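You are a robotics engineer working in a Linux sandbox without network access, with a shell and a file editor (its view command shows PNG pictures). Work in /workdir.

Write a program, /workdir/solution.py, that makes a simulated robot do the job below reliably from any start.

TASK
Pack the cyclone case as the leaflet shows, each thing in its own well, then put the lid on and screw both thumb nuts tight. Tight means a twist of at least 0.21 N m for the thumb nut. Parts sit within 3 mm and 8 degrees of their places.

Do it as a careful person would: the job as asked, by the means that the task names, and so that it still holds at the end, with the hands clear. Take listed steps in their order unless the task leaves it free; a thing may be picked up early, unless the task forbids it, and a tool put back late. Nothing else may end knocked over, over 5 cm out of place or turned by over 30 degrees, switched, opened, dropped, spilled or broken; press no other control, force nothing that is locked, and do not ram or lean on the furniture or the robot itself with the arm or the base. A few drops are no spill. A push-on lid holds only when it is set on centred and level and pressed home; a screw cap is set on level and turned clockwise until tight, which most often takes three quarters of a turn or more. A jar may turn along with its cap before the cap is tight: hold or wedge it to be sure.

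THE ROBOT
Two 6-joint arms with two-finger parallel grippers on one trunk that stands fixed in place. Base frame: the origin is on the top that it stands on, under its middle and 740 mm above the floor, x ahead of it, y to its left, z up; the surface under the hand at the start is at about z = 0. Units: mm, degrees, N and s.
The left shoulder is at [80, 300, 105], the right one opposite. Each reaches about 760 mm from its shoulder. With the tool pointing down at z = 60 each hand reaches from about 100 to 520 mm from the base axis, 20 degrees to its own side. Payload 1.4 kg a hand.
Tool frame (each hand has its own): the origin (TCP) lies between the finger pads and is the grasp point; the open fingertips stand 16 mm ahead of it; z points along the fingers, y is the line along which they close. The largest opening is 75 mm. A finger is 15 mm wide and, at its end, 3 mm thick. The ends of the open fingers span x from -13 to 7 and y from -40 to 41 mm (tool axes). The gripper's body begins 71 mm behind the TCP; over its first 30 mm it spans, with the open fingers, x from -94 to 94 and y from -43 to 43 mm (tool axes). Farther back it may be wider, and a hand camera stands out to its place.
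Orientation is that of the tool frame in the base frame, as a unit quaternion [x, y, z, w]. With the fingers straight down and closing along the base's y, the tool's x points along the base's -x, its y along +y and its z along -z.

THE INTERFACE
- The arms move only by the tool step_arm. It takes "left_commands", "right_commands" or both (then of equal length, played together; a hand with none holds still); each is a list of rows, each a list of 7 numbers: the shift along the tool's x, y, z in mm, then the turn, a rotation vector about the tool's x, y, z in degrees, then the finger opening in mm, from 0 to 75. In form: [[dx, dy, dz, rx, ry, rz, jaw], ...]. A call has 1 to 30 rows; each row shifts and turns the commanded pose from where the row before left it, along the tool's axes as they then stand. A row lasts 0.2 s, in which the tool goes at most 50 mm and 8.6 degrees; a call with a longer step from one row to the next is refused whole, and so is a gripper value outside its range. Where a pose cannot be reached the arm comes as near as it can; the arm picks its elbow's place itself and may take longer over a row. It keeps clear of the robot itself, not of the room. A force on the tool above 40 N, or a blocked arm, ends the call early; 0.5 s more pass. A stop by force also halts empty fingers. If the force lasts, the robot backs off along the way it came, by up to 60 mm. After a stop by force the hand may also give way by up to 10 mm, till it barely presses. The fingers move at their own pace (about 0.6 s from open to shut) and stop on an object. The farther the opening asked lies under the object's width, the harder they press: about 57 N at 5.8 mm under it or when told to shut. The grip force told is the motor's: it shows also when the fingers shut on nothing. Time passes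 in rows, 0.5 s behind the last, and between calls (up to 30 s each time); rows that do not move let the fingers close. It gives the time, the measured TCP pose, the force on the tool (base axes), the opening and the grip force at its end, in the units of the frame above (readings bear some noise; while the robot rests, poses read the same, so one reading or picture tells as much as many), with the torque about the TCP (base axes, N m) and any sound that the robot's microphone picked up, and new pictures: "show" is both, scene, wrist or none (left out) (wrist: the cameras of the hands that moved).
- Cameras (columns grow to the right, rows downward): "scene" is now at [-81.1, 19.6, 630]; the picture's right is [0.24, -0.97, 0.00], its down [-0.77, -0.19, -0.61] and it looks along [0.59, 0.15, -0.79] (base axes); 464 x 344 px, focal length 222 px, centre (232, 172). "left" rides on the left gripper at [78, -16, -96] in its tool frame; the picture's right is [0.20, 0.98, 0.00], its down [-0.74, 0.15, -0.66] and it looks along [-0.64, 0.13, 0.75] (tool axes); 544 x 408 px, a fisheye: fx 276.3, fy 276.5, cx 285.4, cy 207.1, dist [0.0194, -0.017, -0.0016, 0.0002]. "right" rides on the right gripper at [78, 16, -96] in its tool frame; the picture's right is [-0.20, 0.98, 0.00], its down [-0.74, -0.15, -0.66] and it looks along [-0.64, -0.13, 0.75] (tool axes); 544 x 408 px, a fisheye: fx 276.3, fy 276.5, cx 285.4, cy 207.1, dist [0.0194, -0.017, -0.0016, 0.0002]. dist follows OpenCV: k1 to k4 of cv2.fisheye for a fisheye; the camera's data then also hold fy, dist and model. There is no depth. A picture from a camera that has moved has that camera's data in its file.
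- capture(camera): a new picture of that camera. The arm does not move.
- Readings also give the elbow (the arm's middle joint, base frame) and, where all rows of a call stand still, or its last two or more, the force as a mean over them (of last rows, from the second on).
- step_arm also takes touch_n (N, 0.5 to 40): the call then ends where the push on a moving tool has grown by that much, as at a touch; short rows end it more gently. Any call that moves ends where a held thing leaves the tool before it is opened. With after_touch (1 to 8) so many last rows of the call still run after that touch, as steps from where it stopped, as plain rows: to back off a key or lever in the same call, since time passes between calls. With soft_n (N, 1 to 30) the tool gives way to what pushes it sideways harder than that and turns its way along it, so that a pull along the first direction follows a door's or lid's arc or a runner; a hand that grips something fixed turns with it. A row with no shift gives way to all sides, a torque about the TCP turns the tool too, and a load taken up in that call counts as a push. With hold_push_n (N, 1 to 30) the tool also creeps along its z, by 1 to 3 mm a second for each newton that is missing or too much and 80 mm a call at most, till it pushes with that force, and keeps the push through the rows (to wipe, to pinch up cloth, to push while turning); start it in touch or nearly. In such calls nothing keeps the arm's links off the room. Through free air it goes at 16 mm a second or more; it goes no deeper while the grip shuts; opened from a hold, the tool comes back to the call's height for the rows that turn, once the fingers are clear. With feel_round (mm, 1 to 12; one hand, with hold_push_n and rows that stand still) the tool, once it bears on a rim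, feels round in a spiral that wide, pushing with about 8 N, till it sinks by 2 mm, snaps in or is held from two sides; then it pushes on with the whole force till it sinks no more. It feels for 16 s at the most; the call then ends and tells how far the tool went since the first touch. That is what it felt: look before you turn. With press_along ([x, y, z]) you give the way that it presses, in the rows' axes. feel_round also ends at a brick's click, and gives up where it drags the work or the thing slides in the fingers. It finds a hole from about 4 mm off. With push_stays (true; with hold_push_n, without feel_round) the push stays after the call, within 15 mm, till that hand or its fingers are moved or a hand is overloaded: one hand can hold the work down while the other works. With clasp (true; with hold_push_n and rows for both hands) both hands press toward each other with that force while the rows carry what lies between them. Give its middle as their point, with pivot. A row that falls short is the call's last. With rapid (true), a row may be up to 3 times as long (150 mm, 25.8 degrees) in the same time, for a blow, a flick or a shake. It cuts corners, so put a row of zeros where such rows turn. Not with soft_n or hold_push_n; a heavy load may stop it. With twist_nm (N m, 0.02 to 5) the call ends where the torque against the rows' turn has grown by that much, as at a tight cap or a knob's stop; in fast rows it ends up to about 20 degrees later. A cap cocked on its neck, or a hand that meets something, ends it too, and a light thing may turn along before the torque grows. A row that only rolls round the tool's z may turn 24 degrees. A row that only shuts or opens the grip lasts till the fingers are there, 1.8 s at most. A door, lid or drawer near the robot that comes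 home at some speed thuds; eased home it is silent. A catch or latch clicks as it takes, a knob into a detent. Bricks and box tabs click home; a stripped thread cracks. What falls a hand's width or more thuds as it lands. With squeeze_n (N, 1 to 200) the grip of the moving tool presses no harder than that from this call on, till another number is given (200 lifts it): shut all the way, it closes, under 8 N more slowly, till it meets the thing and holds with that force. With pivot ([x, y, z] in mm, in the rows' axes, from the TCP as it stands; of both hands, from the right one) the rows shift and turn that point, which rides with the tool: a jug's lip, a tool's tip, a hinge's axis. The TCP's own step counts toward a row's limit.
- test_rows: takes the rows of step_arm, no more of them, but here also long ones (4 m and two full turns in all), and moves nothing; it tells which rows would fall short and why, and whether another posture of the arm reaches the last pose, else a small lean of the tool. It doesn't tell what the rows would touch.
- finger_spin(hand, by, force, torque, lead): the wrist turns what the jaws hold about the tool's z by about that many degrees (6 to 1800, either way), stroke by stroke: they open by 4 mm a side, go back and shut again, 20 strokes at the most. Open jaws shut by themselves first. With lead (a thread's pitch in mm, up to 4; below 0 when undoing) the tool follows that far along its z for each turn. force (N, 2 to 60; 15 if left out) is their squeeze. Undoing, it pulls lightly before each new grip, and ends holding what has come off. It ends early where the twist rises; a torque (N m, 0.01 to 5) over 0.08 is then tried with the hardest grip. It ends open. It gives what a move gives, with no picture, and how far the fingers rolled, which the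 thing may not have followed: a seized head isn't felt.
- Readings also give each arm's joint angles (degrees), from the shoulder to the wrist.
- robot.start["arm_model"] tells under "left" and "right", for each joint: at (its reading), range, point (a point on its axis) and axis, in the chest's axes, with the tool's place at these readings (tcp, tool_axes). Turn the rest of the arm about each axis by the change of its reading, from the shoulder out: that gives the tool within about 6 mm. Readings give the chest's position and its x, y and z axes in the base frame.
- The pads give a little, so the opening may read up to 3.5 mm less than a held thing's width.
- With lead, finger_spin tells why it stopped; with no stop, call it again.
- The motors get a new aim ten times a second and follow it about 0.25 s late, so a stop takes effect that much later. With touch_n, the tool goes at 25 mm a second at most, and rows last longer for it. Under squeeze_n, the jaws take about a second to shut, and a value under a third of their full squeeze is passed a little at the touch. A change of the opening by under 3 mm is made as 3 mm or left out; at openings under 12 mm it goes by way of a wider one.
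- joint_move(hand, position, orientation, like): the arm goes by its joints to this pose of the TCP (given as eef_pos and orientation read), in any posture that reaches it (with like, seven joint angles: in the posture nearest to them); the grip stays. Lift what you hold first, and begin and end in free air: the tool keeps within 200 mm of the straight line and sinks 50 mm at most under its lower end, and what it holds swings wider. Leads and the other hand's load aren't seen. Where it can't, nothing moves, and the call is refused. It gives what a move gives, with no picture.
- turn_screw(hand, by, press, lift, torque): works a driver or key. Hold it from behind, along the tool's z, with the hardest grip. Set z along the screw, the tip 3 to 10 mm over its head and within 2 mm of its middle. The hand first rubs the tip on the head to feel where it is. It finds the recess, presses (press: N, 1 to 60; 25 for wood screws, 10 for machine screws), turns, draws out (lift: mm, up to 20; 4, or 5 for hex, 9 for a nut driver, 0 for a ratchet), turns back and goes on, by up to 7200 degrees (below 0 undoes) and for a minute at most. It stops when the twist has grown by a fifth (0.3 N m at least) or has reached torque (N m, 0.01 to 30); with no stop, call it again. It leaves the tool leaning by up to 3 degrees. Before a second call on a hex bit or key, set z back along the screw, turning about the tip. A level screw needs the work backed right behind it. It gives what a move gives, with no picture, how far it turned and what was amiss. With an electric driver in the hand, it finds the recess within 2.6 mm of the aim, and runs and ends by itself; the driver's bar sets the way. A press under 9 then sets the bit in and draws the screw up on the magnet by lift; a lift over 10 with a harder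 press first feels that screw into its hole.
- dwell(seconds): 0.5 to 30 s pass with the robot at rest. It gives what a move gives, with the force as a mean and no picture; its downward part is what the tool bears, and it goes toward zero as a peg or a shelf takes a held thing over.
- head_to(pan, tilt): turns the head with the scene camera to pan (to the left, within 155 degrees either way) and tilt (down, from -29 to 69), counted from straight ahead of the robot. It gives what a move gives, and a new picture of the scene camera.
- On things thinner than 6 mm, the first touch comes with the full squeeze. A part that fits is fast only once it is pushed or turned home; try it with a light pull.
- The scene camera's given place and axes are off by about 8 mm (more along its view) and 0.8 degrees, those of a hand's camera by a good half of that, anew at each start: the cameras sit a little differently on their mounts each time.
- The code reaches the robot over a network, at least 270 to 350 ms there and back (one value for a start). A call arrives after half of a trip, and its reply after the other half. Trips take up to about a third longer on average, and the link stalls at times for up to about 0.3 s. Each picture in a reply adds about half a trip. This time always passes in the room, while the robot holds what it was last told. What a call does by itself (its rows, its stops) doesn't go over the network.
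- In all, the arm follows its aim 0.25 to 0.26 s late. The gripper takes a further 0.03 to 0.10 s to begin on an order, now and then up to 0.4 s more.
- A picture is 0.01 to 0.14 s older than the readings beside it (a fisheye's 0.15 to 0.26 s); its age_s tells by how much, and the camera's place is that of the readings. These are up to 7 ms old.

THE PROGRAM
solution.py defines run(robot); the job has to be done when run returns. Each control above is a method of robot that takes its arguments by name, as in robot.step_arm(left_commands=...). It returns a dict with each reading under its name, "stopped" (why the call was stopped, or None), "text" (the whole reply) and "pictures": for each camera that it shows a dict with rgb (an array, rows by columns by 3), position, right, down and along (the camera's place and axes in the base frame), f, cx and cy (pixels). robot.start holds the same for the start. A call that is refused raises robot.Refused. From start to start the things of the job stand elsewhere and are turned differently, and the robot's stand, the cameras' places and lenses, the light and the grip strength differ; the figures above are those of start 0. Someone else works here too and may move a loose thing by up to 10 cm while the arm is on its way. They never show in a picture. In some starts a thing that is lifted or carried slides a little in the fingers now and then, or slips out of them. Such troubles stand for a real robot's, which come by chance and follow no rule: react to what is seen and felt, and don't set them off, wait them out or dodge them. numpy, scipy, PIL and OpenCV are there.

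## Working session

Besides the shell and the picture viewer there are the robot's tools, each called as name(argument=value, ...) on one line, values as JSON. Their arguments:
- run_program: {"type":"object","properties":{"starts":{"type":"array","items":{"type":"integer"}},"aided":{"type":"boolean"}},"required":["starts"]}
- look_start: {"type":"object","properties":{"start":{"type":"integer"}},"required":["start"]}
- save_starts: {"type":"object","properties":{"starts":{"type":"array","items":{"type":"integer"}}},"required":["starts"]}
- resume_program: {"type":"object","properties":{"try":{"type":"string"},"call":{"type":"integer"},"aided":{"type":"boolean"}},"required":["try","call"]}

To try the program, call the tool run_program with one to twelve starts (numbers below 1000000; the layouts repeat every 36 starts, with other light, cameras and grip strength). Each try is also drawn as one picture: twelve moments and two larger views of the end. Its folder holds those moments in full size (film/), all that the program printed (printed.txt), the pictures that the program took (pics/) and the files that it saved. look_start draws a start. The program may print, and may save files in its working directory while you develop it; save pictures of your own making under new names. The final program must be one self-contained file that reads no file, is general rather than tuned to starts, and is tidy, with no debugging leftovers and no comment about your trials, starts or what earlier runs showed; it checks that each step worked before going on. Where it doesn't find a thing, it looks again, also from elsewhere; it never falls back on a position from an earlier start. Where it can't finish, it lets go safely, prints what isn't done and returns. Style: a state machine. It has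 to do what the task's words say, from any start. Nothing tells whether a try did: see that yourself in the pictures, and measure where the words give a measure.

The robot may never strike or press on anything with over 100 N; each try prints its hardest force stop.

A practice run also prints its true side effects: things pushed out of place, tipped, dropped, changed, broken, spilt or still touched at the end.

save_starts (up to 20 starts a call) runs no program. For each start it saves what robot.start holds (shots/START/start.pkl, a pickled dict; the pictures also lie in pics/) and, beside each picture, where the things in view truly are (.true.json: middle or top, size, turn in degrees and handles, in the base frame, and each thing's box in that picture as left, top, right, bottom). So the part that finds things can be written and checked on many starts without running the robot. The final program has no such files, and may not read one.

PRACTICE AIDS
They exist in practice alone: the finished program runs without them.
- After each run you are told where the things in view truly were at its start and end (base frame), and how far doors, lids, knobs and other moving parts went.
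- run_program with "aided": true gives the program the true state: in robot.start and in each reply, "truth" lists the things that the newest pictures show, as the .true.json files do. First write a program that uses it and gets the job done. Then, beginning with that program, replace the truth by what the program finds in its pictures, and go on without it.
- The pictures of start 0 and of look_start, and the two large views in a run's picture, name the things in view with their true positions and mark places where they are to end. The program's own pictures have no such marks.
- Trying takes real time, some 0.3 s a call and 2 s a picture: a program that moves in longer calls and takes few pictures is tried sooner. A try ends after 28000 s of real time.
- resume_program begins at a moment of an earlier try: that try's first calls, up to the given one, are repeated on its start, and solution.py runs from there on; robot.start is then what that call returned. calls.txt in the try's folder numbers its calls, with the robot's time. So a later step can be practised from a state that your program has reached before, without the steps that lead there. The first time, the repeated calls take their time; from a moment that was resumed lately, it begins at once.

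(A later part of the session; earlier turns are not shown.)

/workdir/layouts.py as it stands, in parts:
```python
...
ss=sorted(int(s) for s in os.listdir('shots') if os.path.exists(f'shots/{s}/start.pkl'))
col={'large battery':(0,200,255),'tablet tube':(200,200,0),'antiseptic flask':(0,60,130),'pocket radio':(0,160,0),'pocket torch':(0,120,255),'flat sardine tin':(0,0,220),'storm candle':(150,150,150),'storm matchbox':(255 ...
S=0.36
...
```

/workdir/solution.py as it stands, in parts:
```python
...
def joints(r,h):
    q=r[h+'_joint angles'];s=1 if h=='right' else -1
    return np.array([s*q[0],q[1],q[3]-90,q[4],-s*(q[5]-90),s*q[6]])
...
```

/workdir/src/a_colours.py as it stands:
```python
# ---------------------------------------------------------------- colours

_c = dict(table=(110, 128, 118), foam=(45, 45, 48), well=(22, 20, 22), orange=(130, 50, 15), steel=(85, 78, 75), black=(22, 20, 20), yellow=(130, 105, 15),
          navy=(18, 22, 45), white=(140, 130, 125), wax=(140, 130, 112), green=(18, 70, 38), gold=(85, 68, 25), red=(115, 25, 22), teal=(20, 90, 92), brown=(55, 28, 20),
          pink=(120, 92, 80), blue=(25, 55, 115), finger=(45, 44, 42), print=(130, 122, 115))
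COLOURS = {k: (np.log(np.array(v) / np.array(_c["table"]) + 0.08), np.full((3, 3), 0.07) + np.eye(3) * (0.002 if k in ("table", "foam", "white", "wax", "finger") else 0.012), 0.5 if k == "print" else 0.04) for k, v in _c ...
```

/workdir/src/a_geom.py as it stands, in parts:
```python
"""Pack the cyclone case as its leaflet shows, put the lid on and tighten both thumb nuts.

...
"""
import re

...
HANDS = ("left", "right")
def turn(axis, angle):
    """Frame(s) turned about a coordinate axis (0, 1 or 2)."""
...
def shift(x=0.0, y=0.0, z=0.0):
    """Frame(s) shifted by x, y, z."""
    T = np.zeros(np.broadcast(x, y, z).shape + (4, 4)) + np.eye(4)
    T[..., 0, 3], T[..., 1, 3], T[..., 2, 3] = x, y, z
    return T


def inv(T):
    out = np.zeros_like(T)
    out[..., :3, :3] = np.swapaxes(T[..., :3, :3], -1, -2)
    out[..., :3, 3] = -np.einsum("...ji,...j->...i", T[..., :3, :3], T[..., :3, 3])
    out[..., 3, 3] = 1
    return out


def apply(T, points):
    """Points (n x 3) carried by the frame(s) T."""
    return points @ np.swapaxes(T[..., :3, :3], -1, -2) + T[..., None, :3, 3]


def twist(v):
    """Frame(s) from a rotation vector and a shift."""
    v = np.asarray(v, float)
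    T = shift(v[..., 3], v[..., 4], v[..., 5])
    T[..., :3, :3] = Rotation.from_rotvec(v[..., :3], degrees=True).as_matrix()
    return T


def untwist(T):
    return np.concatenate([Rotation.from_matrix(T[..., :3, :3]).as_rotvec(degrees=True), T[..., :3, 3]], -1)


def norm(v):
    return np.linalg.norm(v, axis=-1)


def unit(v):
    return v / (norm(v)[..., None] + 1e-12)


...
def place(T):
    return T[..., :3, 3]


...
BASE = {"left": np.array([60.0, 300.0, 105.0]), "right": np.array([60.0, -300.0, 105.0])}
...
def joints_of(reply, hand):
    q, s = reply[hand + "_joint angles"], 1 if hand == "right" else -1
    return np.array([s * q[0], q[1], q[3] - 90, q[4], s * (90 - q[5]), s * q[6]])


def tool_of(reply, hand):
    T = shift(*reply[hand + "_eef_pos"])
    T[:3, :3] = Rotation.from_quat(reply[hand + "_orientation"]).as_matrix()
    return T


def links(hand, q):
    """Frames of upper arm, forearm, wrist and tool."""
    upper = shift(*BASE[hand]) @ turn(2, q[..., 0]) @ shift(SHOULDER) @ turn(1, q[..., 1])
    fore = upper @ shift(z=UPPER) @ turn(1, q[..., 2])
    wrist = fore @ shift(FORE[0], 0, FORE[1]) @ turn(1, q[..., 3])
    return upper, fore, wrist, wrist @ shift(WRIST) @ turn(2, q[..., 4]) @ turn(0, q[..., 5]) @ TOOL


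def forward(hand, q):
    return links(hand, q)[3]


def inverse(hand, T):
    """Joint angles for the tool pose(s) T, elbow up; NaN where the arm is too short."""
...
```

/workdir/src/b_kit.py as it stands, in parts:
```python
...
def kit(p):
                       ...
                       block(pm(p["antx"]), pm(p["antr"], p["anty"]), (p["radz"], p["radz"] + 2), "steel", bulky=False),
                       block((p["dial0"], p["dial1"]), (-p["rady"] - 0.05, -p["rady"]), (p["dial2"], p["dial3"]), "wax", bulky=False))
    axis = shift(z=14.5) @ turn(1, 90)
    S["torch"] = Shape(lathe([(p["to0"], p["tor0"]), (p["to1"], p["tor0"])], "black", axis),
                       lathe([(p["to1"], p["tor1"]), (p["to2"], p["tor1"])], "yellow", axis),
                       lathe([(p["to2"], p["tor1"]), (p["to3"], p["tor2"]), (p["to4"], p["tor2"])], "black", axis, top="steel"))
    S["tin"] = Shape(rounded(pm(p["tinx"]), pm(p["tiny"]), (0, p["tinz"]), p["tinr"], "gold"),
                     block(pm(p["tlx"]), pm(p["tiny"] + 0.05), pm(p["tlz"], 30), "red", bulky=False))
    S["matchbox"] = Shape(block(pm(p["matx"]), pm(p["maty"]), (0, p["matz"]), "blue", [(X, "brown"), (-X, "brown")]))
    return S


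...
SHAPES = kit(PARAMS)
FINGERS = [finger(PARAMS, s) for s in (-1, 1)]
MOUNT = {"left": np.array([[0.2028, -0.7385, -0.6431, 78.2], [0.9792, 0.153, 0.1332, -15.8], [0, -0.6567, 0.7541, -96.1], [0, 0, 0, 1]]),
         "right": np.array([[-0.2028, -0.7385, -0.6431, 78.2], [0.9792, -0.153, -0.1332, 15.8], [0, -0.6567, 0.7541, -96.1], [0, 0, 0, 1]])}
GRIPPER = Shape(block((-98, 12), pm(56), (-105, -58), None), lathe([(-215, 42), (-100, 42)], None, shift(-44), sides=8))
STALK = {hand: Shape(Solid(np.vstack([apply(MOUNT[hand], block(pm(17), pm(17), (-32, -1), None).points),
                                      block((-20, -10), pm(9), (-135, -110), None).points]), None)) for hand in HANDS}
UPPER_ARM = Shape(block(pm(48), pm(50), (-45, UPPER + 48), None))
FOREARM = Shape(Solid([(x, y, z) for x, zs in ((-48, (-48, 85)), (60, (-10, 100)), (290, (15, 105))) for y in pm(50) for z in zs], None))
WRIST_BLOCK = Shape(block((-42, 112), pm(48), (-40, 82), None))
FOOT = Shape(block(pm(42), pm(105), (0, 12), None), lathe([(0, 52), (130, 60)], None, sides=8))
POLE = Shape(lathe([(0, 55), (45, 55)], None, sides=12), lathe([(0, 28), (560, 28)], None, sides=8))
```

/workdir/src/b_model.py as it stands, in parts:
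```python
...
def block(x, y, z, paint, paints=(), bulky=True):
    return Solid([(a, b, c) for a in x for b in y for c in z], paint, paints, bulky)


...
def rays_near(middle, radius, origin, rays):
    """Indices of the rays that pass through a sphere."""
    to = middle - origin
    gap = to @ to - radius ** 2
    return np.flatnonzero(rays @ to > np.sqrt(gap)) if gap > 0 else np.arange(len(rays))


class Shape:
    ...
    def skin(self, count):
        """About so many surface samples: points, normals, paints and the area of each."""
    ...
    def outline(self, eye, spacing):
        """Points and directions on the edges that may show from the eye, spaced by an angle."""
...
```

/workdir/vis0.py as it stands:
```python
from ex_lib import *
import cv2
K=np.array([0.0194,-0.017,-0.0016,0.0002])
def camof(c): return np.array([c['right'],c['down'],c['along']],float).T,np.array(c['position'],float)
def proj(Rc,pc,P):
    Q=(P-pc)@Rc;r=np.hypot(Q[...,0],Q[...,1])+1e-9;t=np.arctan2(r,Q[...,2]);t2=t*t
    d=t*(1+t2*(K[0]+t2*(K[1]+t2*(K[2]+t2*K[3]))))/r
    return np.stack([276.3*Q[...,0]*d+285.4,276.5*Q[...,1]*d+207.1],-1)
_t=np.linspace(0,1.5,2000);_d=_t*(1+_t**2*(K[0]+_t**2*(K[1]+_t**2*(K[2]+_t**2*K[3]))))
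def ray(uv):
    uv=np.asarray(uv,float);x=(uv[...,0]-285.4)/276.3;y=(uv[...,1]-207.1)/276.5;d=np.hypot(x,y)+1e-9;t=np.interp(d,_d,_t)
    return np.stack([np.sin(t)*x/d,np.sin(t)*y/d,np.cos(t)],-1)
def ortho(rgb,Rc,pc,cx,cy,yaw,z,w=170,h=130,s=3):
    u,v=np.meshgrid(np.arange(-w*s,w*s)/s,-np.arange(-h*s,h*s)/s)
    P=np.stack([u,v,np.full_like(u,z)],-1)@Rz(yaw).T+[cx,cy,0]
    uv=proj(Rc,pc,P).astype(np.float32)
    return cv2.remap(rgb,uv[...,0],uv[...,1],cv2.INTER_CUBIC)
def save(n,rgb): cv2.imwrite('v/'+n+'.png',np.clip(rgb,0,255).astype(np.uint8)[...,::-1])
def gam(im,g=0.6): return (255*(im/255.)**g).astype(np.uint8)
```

View /workdir/v/m2.png

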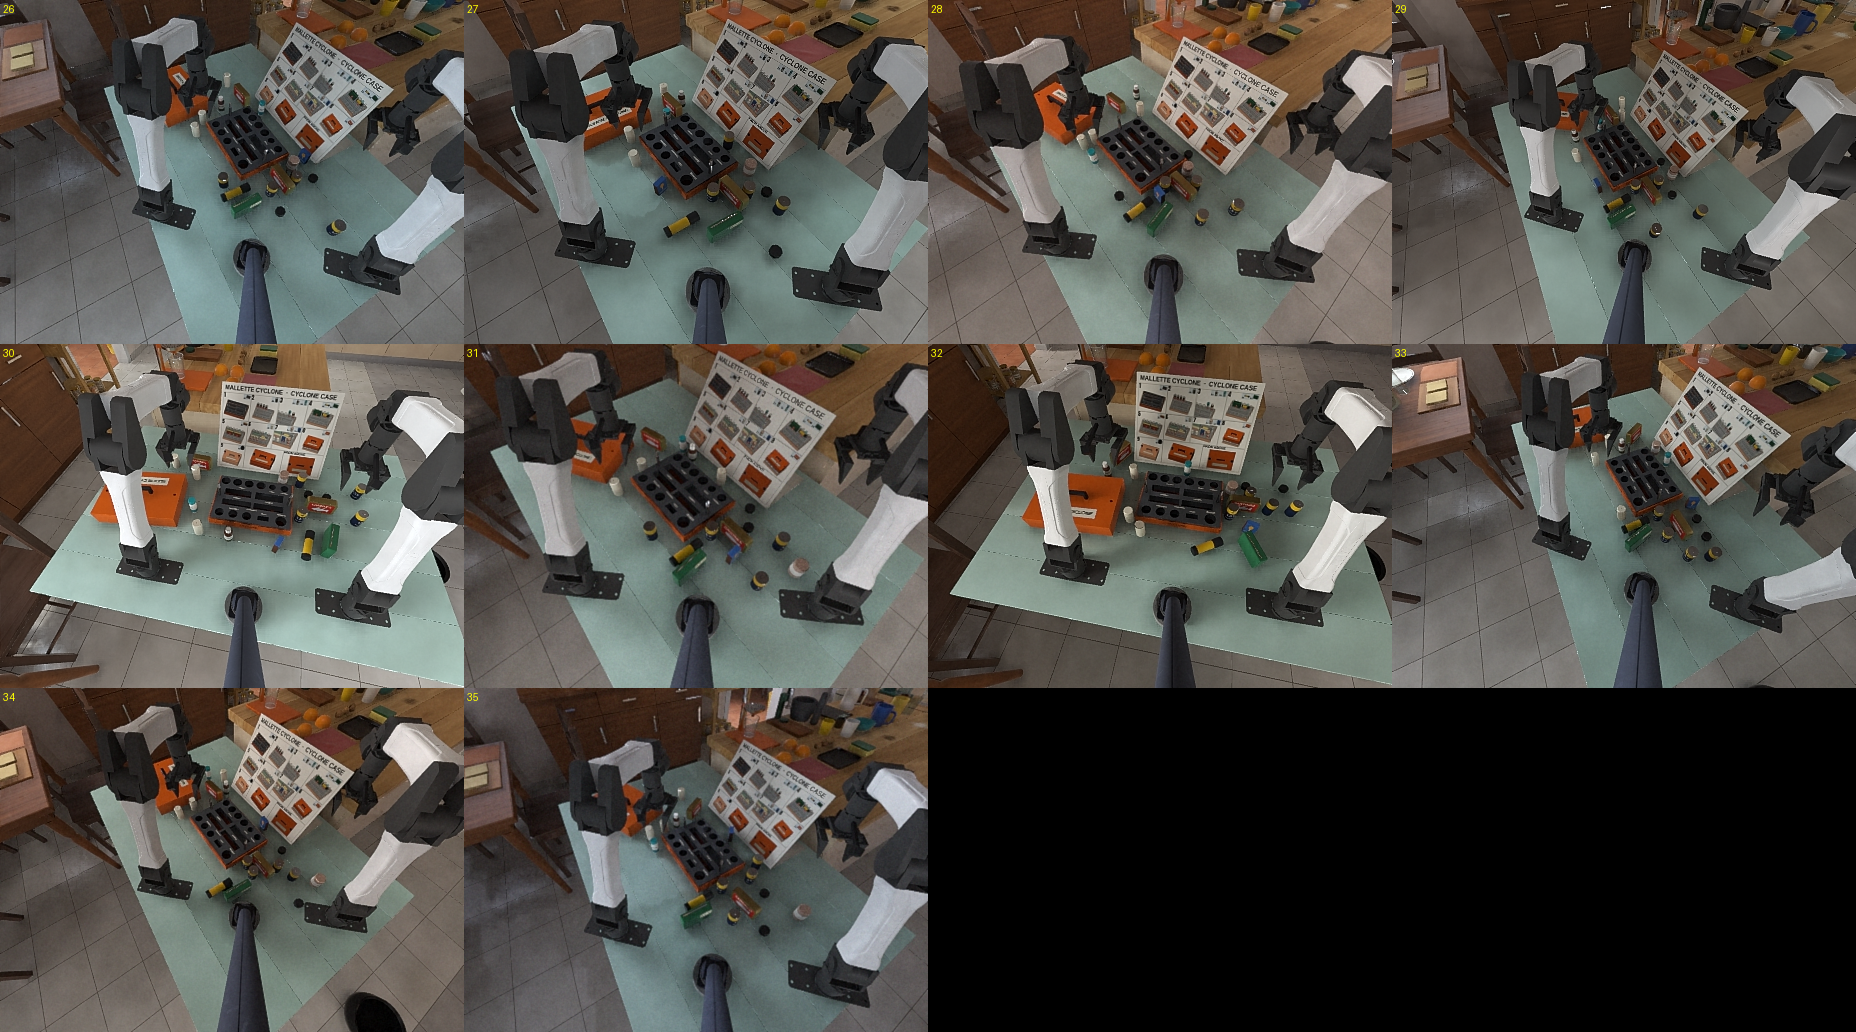

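```bash
cd /workdir; cat > t.py <<'E'
from vis0 import *
L=[e for e in pickle.load(open('runs/008_start111/log.pkl','rb')) if e['h'] in e['r']['pictures']]
r=L[0]['r']
print({k:v for k,v in r['pictures']['right'].items() if k!='rgb'})
print(r['text'][:1500])
s=pickle.load(open('shots/3/start.pkl','rb'))
print({k:v for k,v in s['pictures']['scene'].items() if k!='rgb'})
ims=[e['r']['pictures'][e['h']]['rgb'] for e in L]
save('m2',gam(np.vstack([np.hstack(ims[i:i+3]) for i in(0,3,6)]),.75))
E
python t.py
```

```text
{'position': array([ 191.9, -271.6,  196. ]), 'right': array([ 0.87,  0.49, -0.01]), 'down': array([ 0.37, -0.66,  0.65]), 'along': array([ 0.31, -0.57, -0.76]), 'f': 276.3, 'cx': 285.4, 'cy': 207.1, 'fy': 276.5, 'dist': array([ 0.02, -0.02, -0.  ,  0.  ]), 'model': 'fisheye', 'age_s': 0.206}
t: 8.1
left_eef_pos: [198.9, 559.7, 168.0]
left_orientation: [-0.494, 0.853, 0.087, 0.147]
left_contact_force: [3.0, 1.9, 1.9]
left_mean force: [2.15, 2.07, 1.7]
left_moment: [-0.02, 0.08, 0.03]
left_width: 75.1
left_finger_force: 0.0
left_joint angles: [-61.9, -3.0, 0.0, 97.5, 65.9, 89.6, -1.7]
left_elbow: [62.9, 306.0, 369.2]
right_eef_pos: [229.6, -341.2, 100.0]
right_orientation: [0.417, 0.909, -0.001, -0.004]
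right_contact_force: [3.1, 0.7, 0.9]
right_mean force: [2.52, -0.31, 1.39]
right_moment: [-0.04, 0.05, 0.05]
right_width: 75.1
right_finger_force: 0.1
right_joint angles: [-20.5, -12.6, 0.0, 121.5, 71.5, 90.1, 28.7]
right_elbow: [24.9, -287.0, 362.9]
right joints allow a turn about the tool's z of: [90.0, -160.0]
chest position: [-0.1, 0.0, 105.0]
chest axes: [[1.0, 0.0, 0.0], [0.0, 1.0, 0.0], [0.0, 0.0, 1.0]]
head pan, tilt: [2.7, 61.2]
{'position': array([-87. ,   6.6, 620.9]), 'right': array([ 0.09, -1.  ,  0.  ]), 'down': array([-0.85, -0.08, -0.52]), 'along': array([ 0.51,  0.05, -0.86]), 'f': 210.6, 'cx': 232.0, 'cy': 172.0, 'age_s': 0.097}
```

View /workdir/v/m2.png

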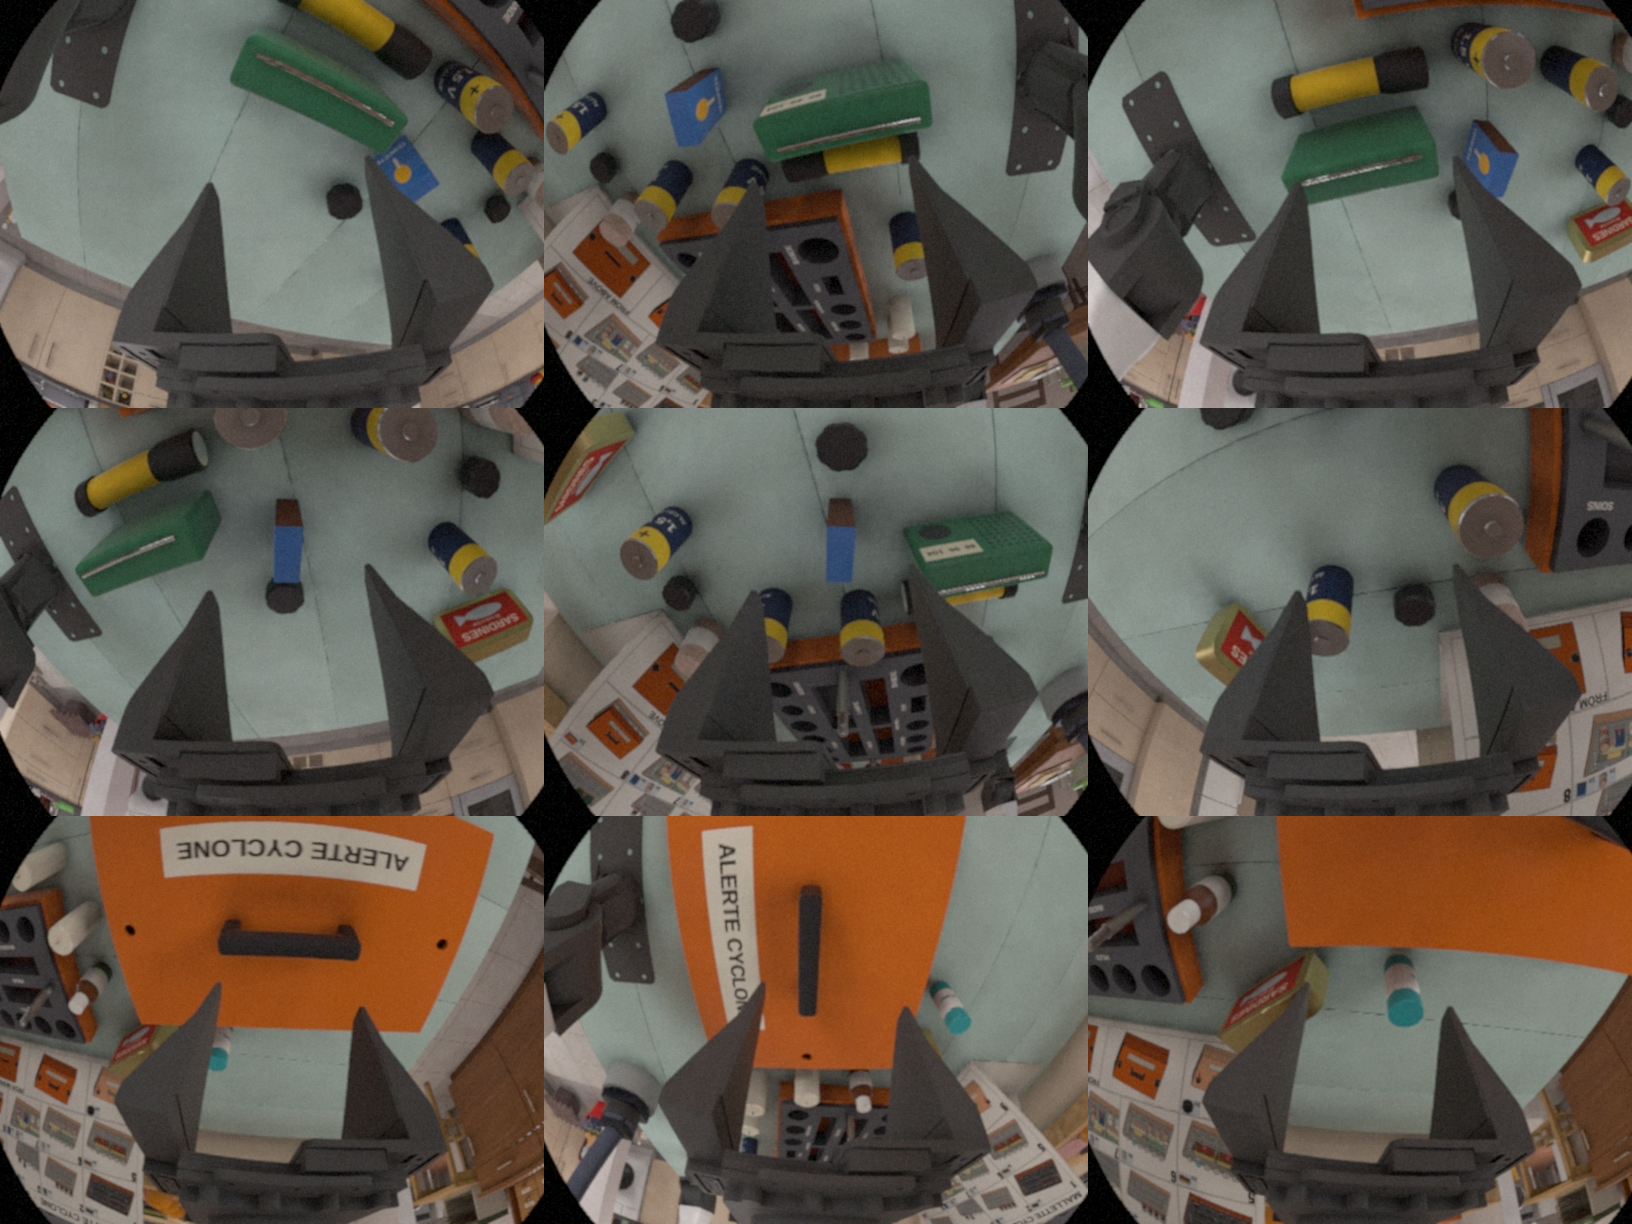

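```bash
cd /workdir; cat > src/c_vision.py <<'E'
# ---------------------------------------------------------------- pictures

STRIDE = 3
RANDOM = np.random.default_rng(0)


def climb(score, dims, rounds=6, count=100):
    """The best of a brood of vectors that starts as standard normal draws, and its score."""
    brood = np.vstack([np.zeros(dims), RANDOM.normal(size=(3 * count, dims))])
    for _ in range(rounds):
        scores = score(brood)
        elite = brood[np.argsort(-scores)[:count // 8]]
        a, b, c = elite[RANDOM.integers(len(elite), size=(3, count))]
        brood = np.vstack([elite, a + 0.6 * (b - c) + RANDOM.normal(0, 0.02, a.shape)])
    return brood[0], scores.max()


class Lens:
    """A camera's projection and the colour that the table has in it."""

    def __init__(self, picture):
        self.height, self.width = picture["rgb"].shape[:2]
        self.focal = np.array([picture["f"], picture.get("fy", picture["f"])])
        self.centre = np.array([picture["cx"], picture["cy"]])
        self.angles = np.linspace(0, 1.55, 800)
        self.radii = np.tan(self.angles)
        if "dist" in picture:
            self.radii = self.angles * np.polyval([*picture["dist"][::-1], 1], self.angles ** 2)
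        cells = np.stack(np.meshgrid(np.arange(1, self.width + 1, STRIDE), np.arange(1, self.height + 1, STRIDE)), -1)
        self.rows, self.columns = cells.shape[:2]
        self.cells = cells.reshape(-1, 2)
        self.grid = self.rays(self.cells)
        self.white = None

    def pixels(self, points):
        out = np.hypot(points[..., 0], points[..., 1]) + 1e-9
        scale = np.interp(np.arctan2(out, points[..., 2]), self.angles, self.radii) / out
        return points[..., :2] * scale[..., None] * self.focal + self.centre

    def rays(self, pixels):
        flat = (pixels - self.centre) / self.focal
        angle = np.interp(norm(flat), self.radii, self.angles)[..., None]
        return np.concatenate([unit(flat) * np.sin(angle), np.cos(angle)], -1)

    def inside(self, pixels, margin=0):
        u, v = pixels[..., 0], pixels[..., 1]
        return ((u >= margin) & (u <= self.width - 1 - margin) & (v >= margin) & (v <= self.height - 1 - margin)
                & ((u - self.centre[0]) ** 2 + (v - self.centre[1]) ** 2 < (292 - margin) ** 2))

    def index(self, pixels):
        """Flat pixel and cell numbers."""
        u = np.clip(pixels[..., 0] + 0.5, 0, self.width - 1).astype(int)
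        v = np.clip(pixels[..., 1] + 0.5, 0, self.height - 1).astype(int)
        return v * self.width + u, v // STRIDE * self.columns + u // STRIDE

    def balance(self, rgb):
        """Takes the table's colour from the commonest light, greenish shade of a picture."""
        rgb = rgb[::2, ::2].reshape(-1, 3) + 1.0
        tint = np.log(rgb[:, [0, 2]] / rgb[:, [1]])
        green = (tint[:, 0] < -0.02) & (tint[:, 0] > -0.6) & (abs(tint[:, 1] + 0.08) < 0.25) & (rgb[:, 1] > 60)
        if green.mean() > 0.05:
            near = norm(tint - np.median(tint[green], 0)) < 0.06
            self.white = np.median(rgb[green & near], 0) if (green & near).any() else self.white


class View:
    """One picture, with the log-likelihood of every paint at each of its pixels."""

    def __init__(self, lens, picture):
        self.lens = lens
        self.rgb = cv2.GaussianBlur(np.float32(picture["rgb"]), (0, 0), 0.7)
        if lens.white is None:
            lens.balance(self.rgb)
        white = np.float32(TABLE_RGB if lens.white is None else lens.white)
        colour = np.log(self.rgb.reshape(-1, 3) / white + np.float32(0.08)).T
        terms = np.vstack([colour, colour[[0, 1, 2, 0, 0, 1]] * colour[[0, 1, 2, 1, 2, 2]]])
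        self.like = np.zeros((UNKNOWN + 1, colour.shape[1]), np.float32)
        for row, (mean, cov, stray) in zip(self.like, COLOURS.values()):
            k = np.linalg.inv(cov)
            weights = np.float32([*(k @ mean), *(-np.diag(k) / 2), -k[0, 1], -k[0, 2], -k[1, 2]])
            level = -(mean @ k @ mean + np.log(np.linalg.det(cov))) / 2 - 2
            np.maximum(weights @ terms + np.float32(level), np.float32(np.log(stray)), out=row)

    def gain(self, paint, other, pixel):
        """How much better one paint explains the pixels than another."""
        return np.clip(self.like[paint, pixel] - self.like[other, pixel], -4, 4)

    def match(self, shape, poses, behind):
        """Summed gain and visible area (px) of a shape at poses in the camera frame."""
        points, normals, paints, area = shape.skin(int(60 + shape.radius ** 2 / 15))
        points = apply(poses, points)
        far = norm(points)
        facing = -np.sum(points * (normals @ np.swapaxes(poses[..., :3, :3], -1, -2)), -1)
        pixels = self.lens.pixels(points)
        pixel, cell = self.lens.index(pixels)
        depth, paint = behind
        shown = (facing > 0) & self.lens.inside(pixels) & (far < depth[cell] + 3)
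        weight = shown * facing / far ** 3 * area * self.lens.focal.prod()
        return np.sum(weight * self.gain(paints, paint[cell], pixel), -1), weight.sum(-1)

    def find_edges(self, pixels, normals, paints, reach):
        """Offsets along the normals to the steps between two paints; NaN where there is none."""
        steps = np.arange(-reach - 2, reach + 2.1, 0.5)
        lines = np.float32(pixels[:, None] + normals[:, None] * steps[:, None])
        aside = np.float32(normals[:, None, ::-1] * (1, -1))
        profile = sum(cv2.remap(self.rgb, lines + k * aside, None, cv2.INTER_LINEAR) for k in (-1, 0, 1)) / 3
        slope = norm(profile[:, 4:] - profile[:, :-4]) / 2
        side = np.clip(self.gain(paints[:, :1], paints[:, 1:], self.lens.index(lines)[0]), -2, 2)
        contrast = side[:, :-8] - side[:, 8:]
        left, peak, right = slope[:, 1:-3], slope[:, 2:-2], slope[:, 3:-1]
        merit = np.log(peak + 1e-3) + 0.5 * contrast - (steps[4:-4] / reach) ** 2
        merit[(peak < left) | (peak <= right) | (peak < 2.5) | (contrast < 0.7)] = -np.inf
        best = np.arange(len(merit)), merit.argmax(1)
        fine = (right - left)[best] / np.maximum((2 * peak - left - right)[best], 1e-6) / 4
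        return np.where(np.isfinite(merit[best]), steps[4:-4][best[1]] + fine, np.nan)


def cast(parts, camera, rays):
    """Depth and paint that each (shape, pose) shows along camera rays; the table comes last."""
    depth = np.full((len(parts) + 1, len(rays)), np.inf, np.float32)
    paint = np.full(depth.shape, TABLE, np.uint8)
    for k, (shape, pose) in enumerate(parts):
        T = inv(pose) @ camera
        i = rays_near(apply(inv(T), shape.middle[None])[0], shape.radius, np.zeros(3), rays)
        if len(i):
            depth[k, i], paint[k, i] = shape.hit(place(T), rays[i] @ T[:3, :3].T)
    depth[-1] = (camera[2, 3] + 5) / np.maximum(-rays @ camera[2, :3], 1e-3)
    return depth, paint


def front(layers, without=None):
    """Depth and paint of the nearest layer."""
    depth, paint = layers if without is None else (np.delete(a, without, 0) for a in layers)
    nearest = depth.argmin(0), np.arange(depth.shape[1])
    return depth[nearest], paint[nearest]


# ---------------------------------------------------------------- the filter
# Six unknowns belong to each frame: a rotation vector and a shift, or an arm's joint errors.

EYE = np.eye(4)
JOINT_ERROR = np.full(6, 2.0)
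SAG = np.array([0.4, 0.4, 0.4, 1.3, 1.3, 1.3])
MOUNT_ERROR = np.array([0.5, 0.5, 0.5, 3.5, 3.5, 3.5])
HEAD_ERROR = np.array([0.8, 0.8, 0.8, 6.0, 6.0, 10.0])
FLAT = np.array([0.05, 0.05, 8.0, 7.0, 7.0, 0.1])
GRIPPED = np.array([3.0, 8.0, 4.0, 4.0, 1.0, 5.0])
FIXED = np.full(6, 0.01)


def adjoint(T):
    """Maps a twist in the frame T to spin (radians) and shift at the origin of the base frame."""
    spin = np.radians(T[:3, :3])
    return np.block([[spin, np.zeros((3, 3))], [np.cross(place(T), spin.T).T, T[:3, :3]]])


class Filter:
    def __init__(self):
        self.x, self.cov = np.zeros(0), np.zeros((0, 0))

    def new_slot(self):
        self.x, self.cov = np.pad(self.x, (0, 6)), np.pad(self.cov, (0, 6))
        return slice(len(self.x) - 6, len(self.x))

    def fade(self, slot, keep, sigma):
        """Keeps a share of what is known about a slot and makes up the rest with noise."""
        self.x[slot] *= keep
        self.cov[slot] *= keep
        self.cov[:, slot] *= keep
        self.blur(slot, np.sqrt(1 - keep ** 2) * sigma)

    def blur(self, slot, sigma):
        self.cov[slot, slot] += np.diag(np.square(sigma))

    def measure(self, rows, misses, sigma):
        """Takes in that rows @ (change of the unknowns) should come to the misses."""
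        gain = np.linalg.solve(rows @ self.cov @ rows.T + np.diag(np.square(sigma)), rows @ self.cov).T
        self.x += gain @ misses
        self.cov -= gain @ rows @ self.cov


class Frame:
    """The pose parent @ anchor @ (twist of the unknowns) @ offset."""

    def __init__(self, state, parent, anchor, sigma):
        self.state, self.slot = state, state.new_slot()
        self.parent, self.anchor, self.offset = parent, anchor, EYE
        state.blur(self.slot, sigma)

    def pivot(self):
        return (self.parent.pose() if self.parent else EYE) @ self.anchor @ twist(self.state.x[self.slot])

    def pose(self):
        return self.pivot() @ self.offset

    def screws(self):
        """How the frame moves with each unknown of the filter."""
        screws = self.parent.screws() if self.parent else np.zeros((6, len(self.state.x)))
        screws[:, self.slot] = adjoint(self.pivot())
        return screws

    def put(self, parent, pivot, pose, sigma):
        """Starts anew at a pose, loose about the pivot's axes."""
        self.parent, self.offset = parent, inv(pivot) @ pose
        self.anchor = inv(parent.pose()) @ pivot if parent else pivot
        self.state.fade(self.slot, 0.0, sigma)

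    def hand_over(self, parent, pivot):
        """Rides with another parent from now on, and keeps what is known of its pose."""
        change = np.eye(len(self.state.x))
        change[self.slot] = np.linalg.solve(adjoint(pivot), self.screws() - (parent.screws() if parent else 0))
        cov = change @ self.state.cov @ change.T
        self.put(parent, pivot, self.pose(), FIXED)
        self.state.cov = cov


class Joints(Frame):
    """An arm's flange, from its joint readings and their errors."""

    def __init__(self, state, hand):
        super().__init__(state, None, EYE, JOINT_ERROR)
        self.hand, self.read = hand, np.zeros(6)

    def angles(self):
        return self.read + self.state.x[self.slot]

    def pose(self):
        return forward(self.hand, self.angles())

    def screws(self):
        screws = np.zeros((6, len(self.state.x)))
        poses = forward(self.hand, self.angles() + np.vstack([np.zeros(6), np.eye(6) * 0.01]))
        screws[:, self.slot] = adjoint(poses[0]) @ untwist(inv(poses[0]) @ poses[1:]).T / 0.01
        return screws


class Body(Frame):
    """A thing that has been seen; it is loose, held, packed, or lost from sight."""

    def __init__(self, state, kind):
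        super().__init__(state, None, EYE, FLAT)
        self.kind, self.shape = kind, SHAPES[kind]
        self.status, self.evidence = "lost", 0.0

    def middle(self):
        return apply(self.pose(), self.shape.middle[None])[0]

    def lay(self, pose):
        self.put(None, shift(*apply(pose, self.shape.middle[None])[0]), pose, FLAT)
        self.status = "loose"


class Finger:
    def __init__(self, tool, side):
        self.tool, self.side, self.width = tool, side, 75.0
        self.shape, self.status, self.screws = FINGERS[side > 0], "finger", tool.screws

    def pose(self):
        return self.tool.pose() @ shift(y=self.side * self.width / 2)


# ---------------------------------------------------------------- the scene

class World:
    """What is known of the things, arms and cameras; it learns from readings and pictures."""

    def __init__(self, start):
        self.state, self.bodies = Filter(), []
        self.joints = {hand: Joints(self.state, hand) for hand in HANDS}
        self.tool = {hand: Frame(self.state, self.joints[hand], EYE, SAG) for hand in HANDS}
        self.camera = {hand: Frame(self.state, self.tool[hand], MOUNT[hand], MOUNT_ERROR) for hand in HANDS}
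        self.camera["scene"] = Frame(self.state, None, EYE, HEAD_ERROR)
        self.fingers = {hand: [Finger(self.tool[hand], side) for side in (-1, 1)] for hand in HANDS}
        self.lens = {name: Lens(picture) for name, picture in start["pictures"].items()}
        self.read(start)

    def read(self, reply):
        for hand in HANDS:
            angles = inverse(hand, tool_of(reply, hand))
            if not norm(angles - joints_of(reply, hand)) < 3:
                angles = joints_of(reply, hand)
            self.state.fade(self.tool[hand].slot, np.exp(-norm(angles - self.joints[hand].read) / 40), SAG)
            self.joints[hand].read = angles
            for finger in self.fingers[hand]:
                finger.width = reply[hand + "_width"]

    def present(self, *kinds):
        return [b for b in self.bodies if b.status != "lost" and (not kinds or b.kind in kinds)]

    def add(self, kind, pose):
        """Lays a thing of this kind at a pose: the nearest lost one, or a new one."""
        lost = [b for b in self.bodies if b.kind == kind and b.status == "lost"]
        body = min(lost, key=lambda b: norm(place(b.pose()) - place(pose))) if lost else Body(self.state, kind)
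        if not lost:
            self.bodies.append(body)
        body.lay(pose)
        return body

    def arm_parts(self, hand):
        upper, fore, wrist, _ = links(hand, self.joints[hand].angles())
        tool = self.tool[hand].pose()
        return [(UPPER_ARM, upper), (FOREARM, fore), (WRIST_BLOCK, wrist), (GRIPPER, tool), (STALK[hand], tool)]

    def scenery(self, name):
        """The bodies to compare with a camera's picture, and all parts that it may show, those first."""
        bodies = self.present() + self.fingers.get(name, [])
        parts = [(b.shape, b.pose()) for b in bodies] + [(POLE, EYE)]
        for hand in HANDS:
            parts += [(FOOT, shift(*BASE[hand][:2]))] + self.arm_parts(hand)[:4 if hand == name else 5]
            parts += [(f.shape, f.pose()) for f in self.fingers[hand] if hand != name]
        return bodies, parts

    def render(self, name):
        bodies, parts = self.scenery(name)
        return bodies, cast(parts, self.camera[name].pose(), self.lens[name].grid)

    def observe(self, name, picture, kinds=()):
        """Learns from a picture; looks in it for new things of the given kinds."""
        view, camera = View(self.lens[name], picture), self.camera[name]
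        if name == "scene":
            camera.anchor = shift(*picture["position"])
            camera.anchor[:3, :3] = np.array([picture["right"], picture["down"], picture["along"]]).T
        pull = self.align(name, view)
        self.review(name, view, pull)
        if kinds:
            self.detect(name, view, kinds)
        self.refine(name, view, np.pad(pull, (0, len(self.state.x) - len(pull))))
        return view

    def align(self, name, view):
        """Shifts the camera till the things' paints fall on their colours; gives the change."""
        lens, camera, pull = view.lens, self.camera[name], np.zeros(len(self.state.x))
        for _ in range(3):
            bodies, layers = self.render(name)
            depth, paint = front(layers)
            still = [k for k, b in enumerate(bodies) if b.status in ("loose", "packed")]
            owner = layers[0].argmin(0)
            shown = np.isin(owner, still) & lens.inside(lens.cells)
            if shown.sum() < 30:
                break
            pose = camera.pose()
            shares = np.bincount(owner[shown], minlength=len(bodies))
            screws = sum(bodies[k].screws() * shares[k] / shown.sum() for k in still if shares[k]) - camera.screws()
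            screws = np.linalg.solve(adjoint(pose), screws)
            root = np.linalg.cholesky(screws @ self.state.cov @ screws.T + 1e-6 * np.eye(6)) * 1.3
            points = lens.grid[shown] * depth[shown, None]
            flow = (lens.pixels(apply(twist(root.T * 0.01), points)) - lens.cells[shown]) / 0.01
            spread = np.sqrt(np.mean(np.sum(flow ** 2, (0, 2))))
            if spread < 1.5:
                break
            flat = paint.reshape(lens.rows, lens.columns)
            band = cv2.morphologyEx(flat, cv2.MORPH_GRADIENT, np.ones((3, 3)), iterations=int(2 + spread / 2)).ravel()
            chosen = RANDOM.permutation(np.flatnonzero(band[shown]))[:700]
            cells, paints, flow = lens.cells[shown][chosen], paint[shown][chosen], flow[:, chosen]
            clear = (owner == len(layers[0]) - 1) | np.isin(owner, still)

            def score(z):
                pixels = cells + np.tensordot(z, flow, 1)
                pixel, cell = lens.index(pixels)
                return np.sum(view.gain(paints, TABLE, pixel) * clear[cell] * lens.inside(pixels), 1) / 8 - np.sum(z * z, 1)

            z = climb(score, 6, 9, int(np.clip(12 * spread, 80, 300)))[0]
            change = self.state.cov @ screws.T @ np.linalg.solve(root.T, z) * 1.3 ** 2
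            self.state.x += change
            pull += change
            if np.abs(np.tensordot(z, flow, 1)).max() < 12:
                break
        return pull

    @staticmethod
    def search(view, camera, shape, pivot, offset, sigma, behind):
        """The pose near pivot @ offset at which a shape explains most, with that gain and area."""
        free = np.flatnonzero(sigma > 0.5)

        def poses(z):
            v = np.zeros(z.shape[:-1] + (6,))
            v[..., free] = z * sigma[free]
            return pivot @ twist(v) @ offset

        pose = poses(climb(lambda z: view.match(shape, inv(camera) @ poses(z), behind)[0], len(free), 5, 64)[0])
        return (pose, *view.match(shape, inv(camera) @ pose, behind))

    def review(self, name, view, pull):
        """Follows things that have shifted, and drops those that are not there."""
        bodies, layers = self.render(name)
        camera = self.camera[name].pose()
        for k, body in enumerate(bodies):
            if body.status not in ("loose", "held") or body.kind == "leaflet" or not np.isfinite(layers[0][k]).any():
                continue
            behind = front(layers, k)
            gain, area = view.match(body.shape, inv(camera) @ body.pose(), behind)
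            whole = np.isfinite(layers[0][k]).sum() * STRIDE ** 2
            if area < max(150, 0.3 * whole):
                continue
            if gain < 2.8 * area:
                sigma = GRIPPED if body.status == "held" else FLAT
                pivot = body.pivot() if body.status == "held" else shift(*body.middle())
                pose, best, shown = self.search(view, camera, body.shape, pivot, inv(pivot) @ body.pose(), sigma, behind)
                if best > gain + 0.6 * area and best > 1.2 * shown:
                    body.put(body.parent, pivot, pose, sigma)
                    pull[body.slot], gain, area = 0, best, shown
            body.evidence = min(body.evidence, 3000) + gain
            if gain < -0.5 * area:
                body.status, body.evidence = "lost", 0.0

    def seeds(self, name, view, kind, behind, level):
        """Spots at a height where a kind's telltale paint shows and nothing known explains it."""
        lens, camera = view.lens, self.camera[name].pose()
        rays = lens.grid @ camera[:3, :3].T
        far = (camera[2, 3] - level) / np.maximum(-rays[:, 2], 1e-3)
        pixel, paint = lens.index(lens.cells)[0], PAINT[KINDS[kind].telltale]
        odd = (view.gain(paint, behind[1], pixel) > 2) & (view.like[paint, pixel] > 1) & lens.inside(lens.cells)
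        odd &= (far > 0) & (far < np.minimum(behind[0] + 30, 900))
        spots = (place(camera) + rays[odd] * far[odd, None])[:, :2]
        area = (far[odd] * STRIDE / lens.focal[0]) ** 2
        size = SHAPES[kind].radius
        edges = np.arange(0, 901, 10), np.arange(-700, 701, 10)
        heap = cv2.GaussianBlur(np.histogram2d(*spots.T, edges, weights=area)[0], (0, 0), size / 25)
        peaks = np.argwhere((heap == cv2.dilate(heap, np.ones((5, 5)))) & (heap > 4))
        return [(10 * i + 5, 10 * j - 695) for i, j in sorted(peaks, key=lambda p: -heap[tuple(p)])[:KINDS[kind].count + 3]]

    def detect(self, name, view, kinds):
        """Adds the things that explain the most of what is still unexplained, best first."""
        camera = self.camera[name].pose()
        behind = front(self.render(name)[1])
        found = []
        for kind in kinds:
            shape, rest = SHAPES[kind], shift(*-SHAPES[kind].middle)
            sigma = np.array([0, 0, 0 if KINDS[kind].period == 0 else 100, *[6 + shape.radius / 8] * 2, 0])
            for x, y in self.seeds(name, view, kind, behind, shape.middle[2]):
                pose, gain, area = self.search(view, camera, shape, shift(x, y, shape.middle[2]), rest, sigma, behind)
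                if KINDS[kind].period and gain > 0:
                    pivot = pose @ inv(rest)
                    pose, gain, area = max((self.search(view, camera, shape, pivot @ turn(2, a), rest, FLAT / 2, behind)
                                            for a in range(0, 360, 360 - KINDS[kind].period // 2 if KINDS[kind].period < 360 else 180)[:1 + KINDS[kind].period // 360]), key=lambda r: r[1])
                found.append((gain, kind, pose))
        open_view = np.full(len(behind[0]), np.inf), behind[1]
        for _, kind, pose in sorted(found, key=lambda f: -f[0]):
            shape = SHAPES[kind]
            gain, area = view.match(shape, inv(camera) @ pose, behind)
            middle = apply(inv(camera) @ pose, shape.middle[None])[0]
            whole = max(view.match(shape, inv(camera) @ pose, open_view)[1], 1)
            if (gain > 2.0 * area and area > max(120, 0.5 * whole) and view.lens.inside(view.lens.pixels(middle), 5)
                    and len(self.present(kind)) < KINDS[kind].count + 2):
                self.add(kind, pose).evidence = gain
                depth, paint = cast([(shape, pose)], camera, view.lens.grid)
                behind = front((np.array([depth[0], behind[0]]), np.array([paint[0], behind[1]])))

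    def marks(self, name, view, reach):
        """For each body, points of its visible edges and where the picture has them."""
        lens, camera = view.lens, self.camera[name].pose()
        bodies, parts = self.scenery(name)
        owner, local, points, ahead = [], [], [], []
        for k, (shape, pose) in enumerate(parts[:len(bodies)]):
            T = inv(camera) @ pose
            p, along = shape.outline(place(inv(T)), 6 / lens.focal[0])
            owner, local = owner + [np.full(len(p), k)], local + [p]
            points, ahead = points + [apply(T, p)], ahead + [apply(T, p + 0.1 * along)]
        if not owner:
            return []
        owner, local, points, ahead = (np.concatenate(a) for a in (owner, local, points, ahead))
        pixels = lens.pixels(points)
        normals = unit(lens.pixels(ahead) - pixels)[:, ::-1] * (1, -1)
        i = np.flatnonzero(lens.inside(pixels, reach + 4))
        probes = pixels[i, None] + normals[i, None] * np.array([-2.5, -1, 0, 1, 2.5])[:, None]
        depth, paint = (a.reshape(-1, 5) for a in front(cast(parts, camera, lens.rays(probes).reshape(-1, 3))))
        clean = ((depth[:, 2] > norm(points[i]) - 0.5) & (paint[:, 1] != paint[:, 3])
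                 & (paint[:, 0] == paint[:, 1]) & (paint[:, 3] == paint[:, 4]))
        i, paint = i[clean], paint[clean]
        if not len(i):
            return []
        found = pixels[i] + normals[i] * view.find_edges(pixels[i], normals[i], paint[:, [1, 3]], reach)[:, None]
        return [(body, local[i][own], normals[i][own], found[own])
                for k, body in enumerate(bodies) for own in [owner[i] == k] if own.any()]

    def refine(self, name, view, pull):
        """Fits all edges by an iterated Kalman update, from a state that was pulled off its prior."""
        state, lens, camera = self.state, view.lens, self.camera[name]
        prior, system = state.x - pull, np.eye(len(pull))
        for reach in (6, 3, 2):
            marks = self.marks(name, view, reach)
            for _ in range(2):
                info, push = np.zeros(system.shape), np.zeros(len(prior))
                into, moves = inv(camera.pose()), camera.screws()
                for body, local, normals, found in marks:
                    good = np.isfinite(found[:, 0])
                    points = apply(body.pose(), local[good])
                    pixels = lens.pixels(apply(into, points + np.vstack([np.zeros(3), 0.01 * np.eye(3)])[:, None]))
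                    miss = np.sum((found[good] - pixels[0]) * normals[good], 1)
                    slope = np.sum((pixels[1:] - pixels[0]) * normals[good], 2).T / 0.01
                    wrench = np.hstack([np.cross(points, slope), slope])
                    weight = 1 / (1 + (miss / (0.3 * reach)) ** 2) / (0.5 ** 2 * max(1, good.sum() / 40))
                    screws = body.screws() - moves
                    info += screws.T @ (wrench.T * weight @ wrench) @ screws
                    push += screws.T @ (wrench.T @ (weight * miss))
                    body.support = np.sum(abs(miss) < 1.2), len(good)
                system = np.eye(len(prior)) + state.cov @ info
                state.x = prior + np.linalg.solve(system, state.cov @ (push + info @ (state.x - prior)))
        cov = np.linalg.solve(system, state.cov)
        state.cov = (cov + cov.T) / 2


E
cat >> src/b_kit.py <<'E'
Kind = namedtuple("Kind", "count period telltale")
KINDS = {"case": Kind(1, 360, "foam"), "lid": Kind(1, 360, "orange"), "battery": Kind(4, 0, "navy"), "flask": Kind(1, 0, "brown"), "tube": Kind(1, 0, "teal"),
         "torch": Kind(1, 360, "yellow"), "radio": Kind(1, 360, "green"), "tin": Kind(2, 180, "gold"), "candle": Kind(3, 0, "wax"), "bandage": Kind(1, 0, "pink"),
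         "matchbox": Kind(1, 180, "blue"), "nut": Kind(2, 0, "black")}


E
sed -i 's/^import re$/import re\nfrom collections import namedtuple/' src/a_geom.py
python - <<'E'
s=open('/workdir/src/a_colours.py').read()
s=s.replace('0.5 if k == "print" else 0.04','1.0 if k == "table" else 0.5 if k == "print" else 0.04')
s=s.replace('COLOURS =','TABLE_RGB = (110, 128, 118)\nCOLOURS =')
open('/workdir/src/a_colours.py','w').write(s)
s=open('/workdir/src/c_vision.py').read()
s=s.replace('''for a in range(0, 360, 360 - KINDS[kind].period // 2 if KINDS[kind].period < 360 else 180)[:1 + KINDS[kind].period // 360]), key''','''for a in range(0, KINDS[kind].period, 180)), key''')
open('/workdir/src/c_vision.py','w').write(s)
E
cat > build.sh <<'E'
#!/bin/bash
# ./build.sh [extra files...]  -> lib.py always; solution.py = lib + extras when extras are given or "final"
cd /workdir
cat src/[a-e]_*.py > lib.py
if [ "$1" = final ]; then cp lib.py solution.py; elif [ -n "$1" ]; then cat lib.py "$@" > solution.py; fi
E
chmod +x build.sh; ./build.sh
cat > dv.py <<'E'
import os
os.environ['OPENBLAS_NUM_THREADS']='1'
import pickle, json, time, glob
from lib import *
import lib
np.set_printoptions(precision=2,suppress=True,linewidth=170)
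NAME={'cyclone case':'case','large battery':'battery','tablet tube':'tube','antiseptic flask':'flask','pocket radio':'radio','pocket torch':'torch','flat sardine tin':'tin','storm candle':'candle','storm matchbox':'matchbox','bandage roll':'bandage','orange lid':'lid'}
def tpose(t): return shift(t['centre'][0],t['centre'][1],t['foot_top_z'][0])@turn(2,t['yaw'])
def save(n,rgb): cv2.imwrite('/workdir/v/'+n+'.png',np.clip(rgb,0,255).astype(np.uint8)[...,::-1])
def gam(im,g=0.7): return (255*(np.clip(im,0,255)/255.)**g).astype(np.uint8)
def overlay(w,name,view,s=2,pic=None):
    im=cv2.resize(gam(view.rgb if pic is None else pic),None,fx=s,fy=s,interpolation=cv2.INTER_CUBIC)
    into=inv(w.camera[name].pose())
    for b,local,n,found in w.marks(name,view,2):
        u=view.lens.pixels(apply(into@b.pose(),local))
        for p,f in zip(u,found):
            c=(255,0,0) if not np.isfinite(f[0]) else (0,255,0) if norm(p-f)<0.7 else (255,255,0)
            cv2.circle(im,tuple(np.int32((p+.5)*s*16-8)),16,c,-1,cv2.LINE_AA,4)
        if hasattr(b,'kind'): cv2.putText(im,b.kind,tuple(np.int32(u.mean(0)*s)),0,.45,(255,255,255),1,cv2.LINE_AA)
    return im
def mosaic(ims,n):
    h=max(i.shape[0] for i in ims);w=max(i.shape[1] for i in ims)
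    ims=[np.pad(i,((0,h-i.shape[0]),(0,w-i.shape[1]),(0,0))) for i in ims]
    ims+= [0*ims[0]]*(-len(ims)%n)
    return np.vstack([np.hstack(ims[i:i+n]) for i in range(0,len(ims),n)])
def startof(run):
    """start dict rebuilt from a run folder"""
    s=dict(pictures={})
    for c in('scene','left','right'):
        j=json.load(open(f'{run}/pics/000_{c}.json'));j['rgb']=cv2.imread(f'{run}/pics/000_{c}.png')[...,::-1];s['pictures'][c]=j
    return s
E
cat runs/008_start111/pics/000_left.json; ls shots/3/pics; cat > t.py <<'E'
from dv import *
ims=[]
for n in (2,3,9,14,20,27):
    s=pickle.load(open(f'shots/{n}/start.pkl','rb'))
    w=World(s);t0=time.time()
    v=w.observe('scene',s['pictures']['scene'],['case'])
    T=[t for t in json.load(open(f'shots/{n}/pics/000_scene.true.json'))['things'] if t['name']=='cyclone case'][0]
    print(n,w.lens['scene'].white,[(untwist(inv(tpose(T))@b.pose()),b.evidence) for b in w.bodies],time.time()-t0)
    ims.append(overlay(w,'scene',v)[:560,200:800])
save('m',mosaic(ims,3))
E
python t.py
```

```text
{"position": [320.5, 280.5, 210.5], "right": [-0.2076, 0.9782, -0.0007], "down": [0.7519, 0.16, 0.6396], "along": [0.6258, 0.1323, -0.7687], "f": 276.3, "cx": 285.4, "cy": 207.1, "fy": 276.5, "dist": [0.0194, -0.017, -0.0016, 0.0002], "model": "fisheye", "age_s": 0.227}000_left.json
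000_left.png
000_left.true.json
000_right.json
000_right.png
000_right.true.json
000_scene.json
000_scene.png
000_scene.true.jsonTraceback (most recent call last):
  File "/workdir/t.py", line 1, in <module>
    from dv import *
  File "/workdir/dv.py", line 4, in <module>
    from lib import *
  File "/workdir/lib.py", line 7, in <module>
    COLOURS = {k: (np.log(np.array(v) / np.array(_c["table"]) + 0.08), np.full((3, 3), 0.07) + np.eye(3) * (0.002 if k in ("table", "foam", "white", "wax", "finger") else 0.012), 1.0 if k == "table" else 0.5 if k == "print" else 0.04) for k, v in _c.items()}
                   ^^
NameError: name 'np' is not defined
```

```bash
cd /workdir; mv src/a_colours.py src/b_colours.py; mv src/b_kit.py src/b_zkit.py; ./build.sh; python t.py
```

```text
2 [114.25 127.29 115.72] [] 0.2827320098876953
3 [124.44 139.11 123.68] [] 0.520117998123169
9 [121.28 137.7  133.09] [] 0.37345147132873535
14 [120.79 142.36 141.09] [] 0.3725547790527344
20 [108.33 122.38 112.95] [] 0.2404317855834961
27 [106.19 125.95 120.3 ] [] 0.37285494804382324
```

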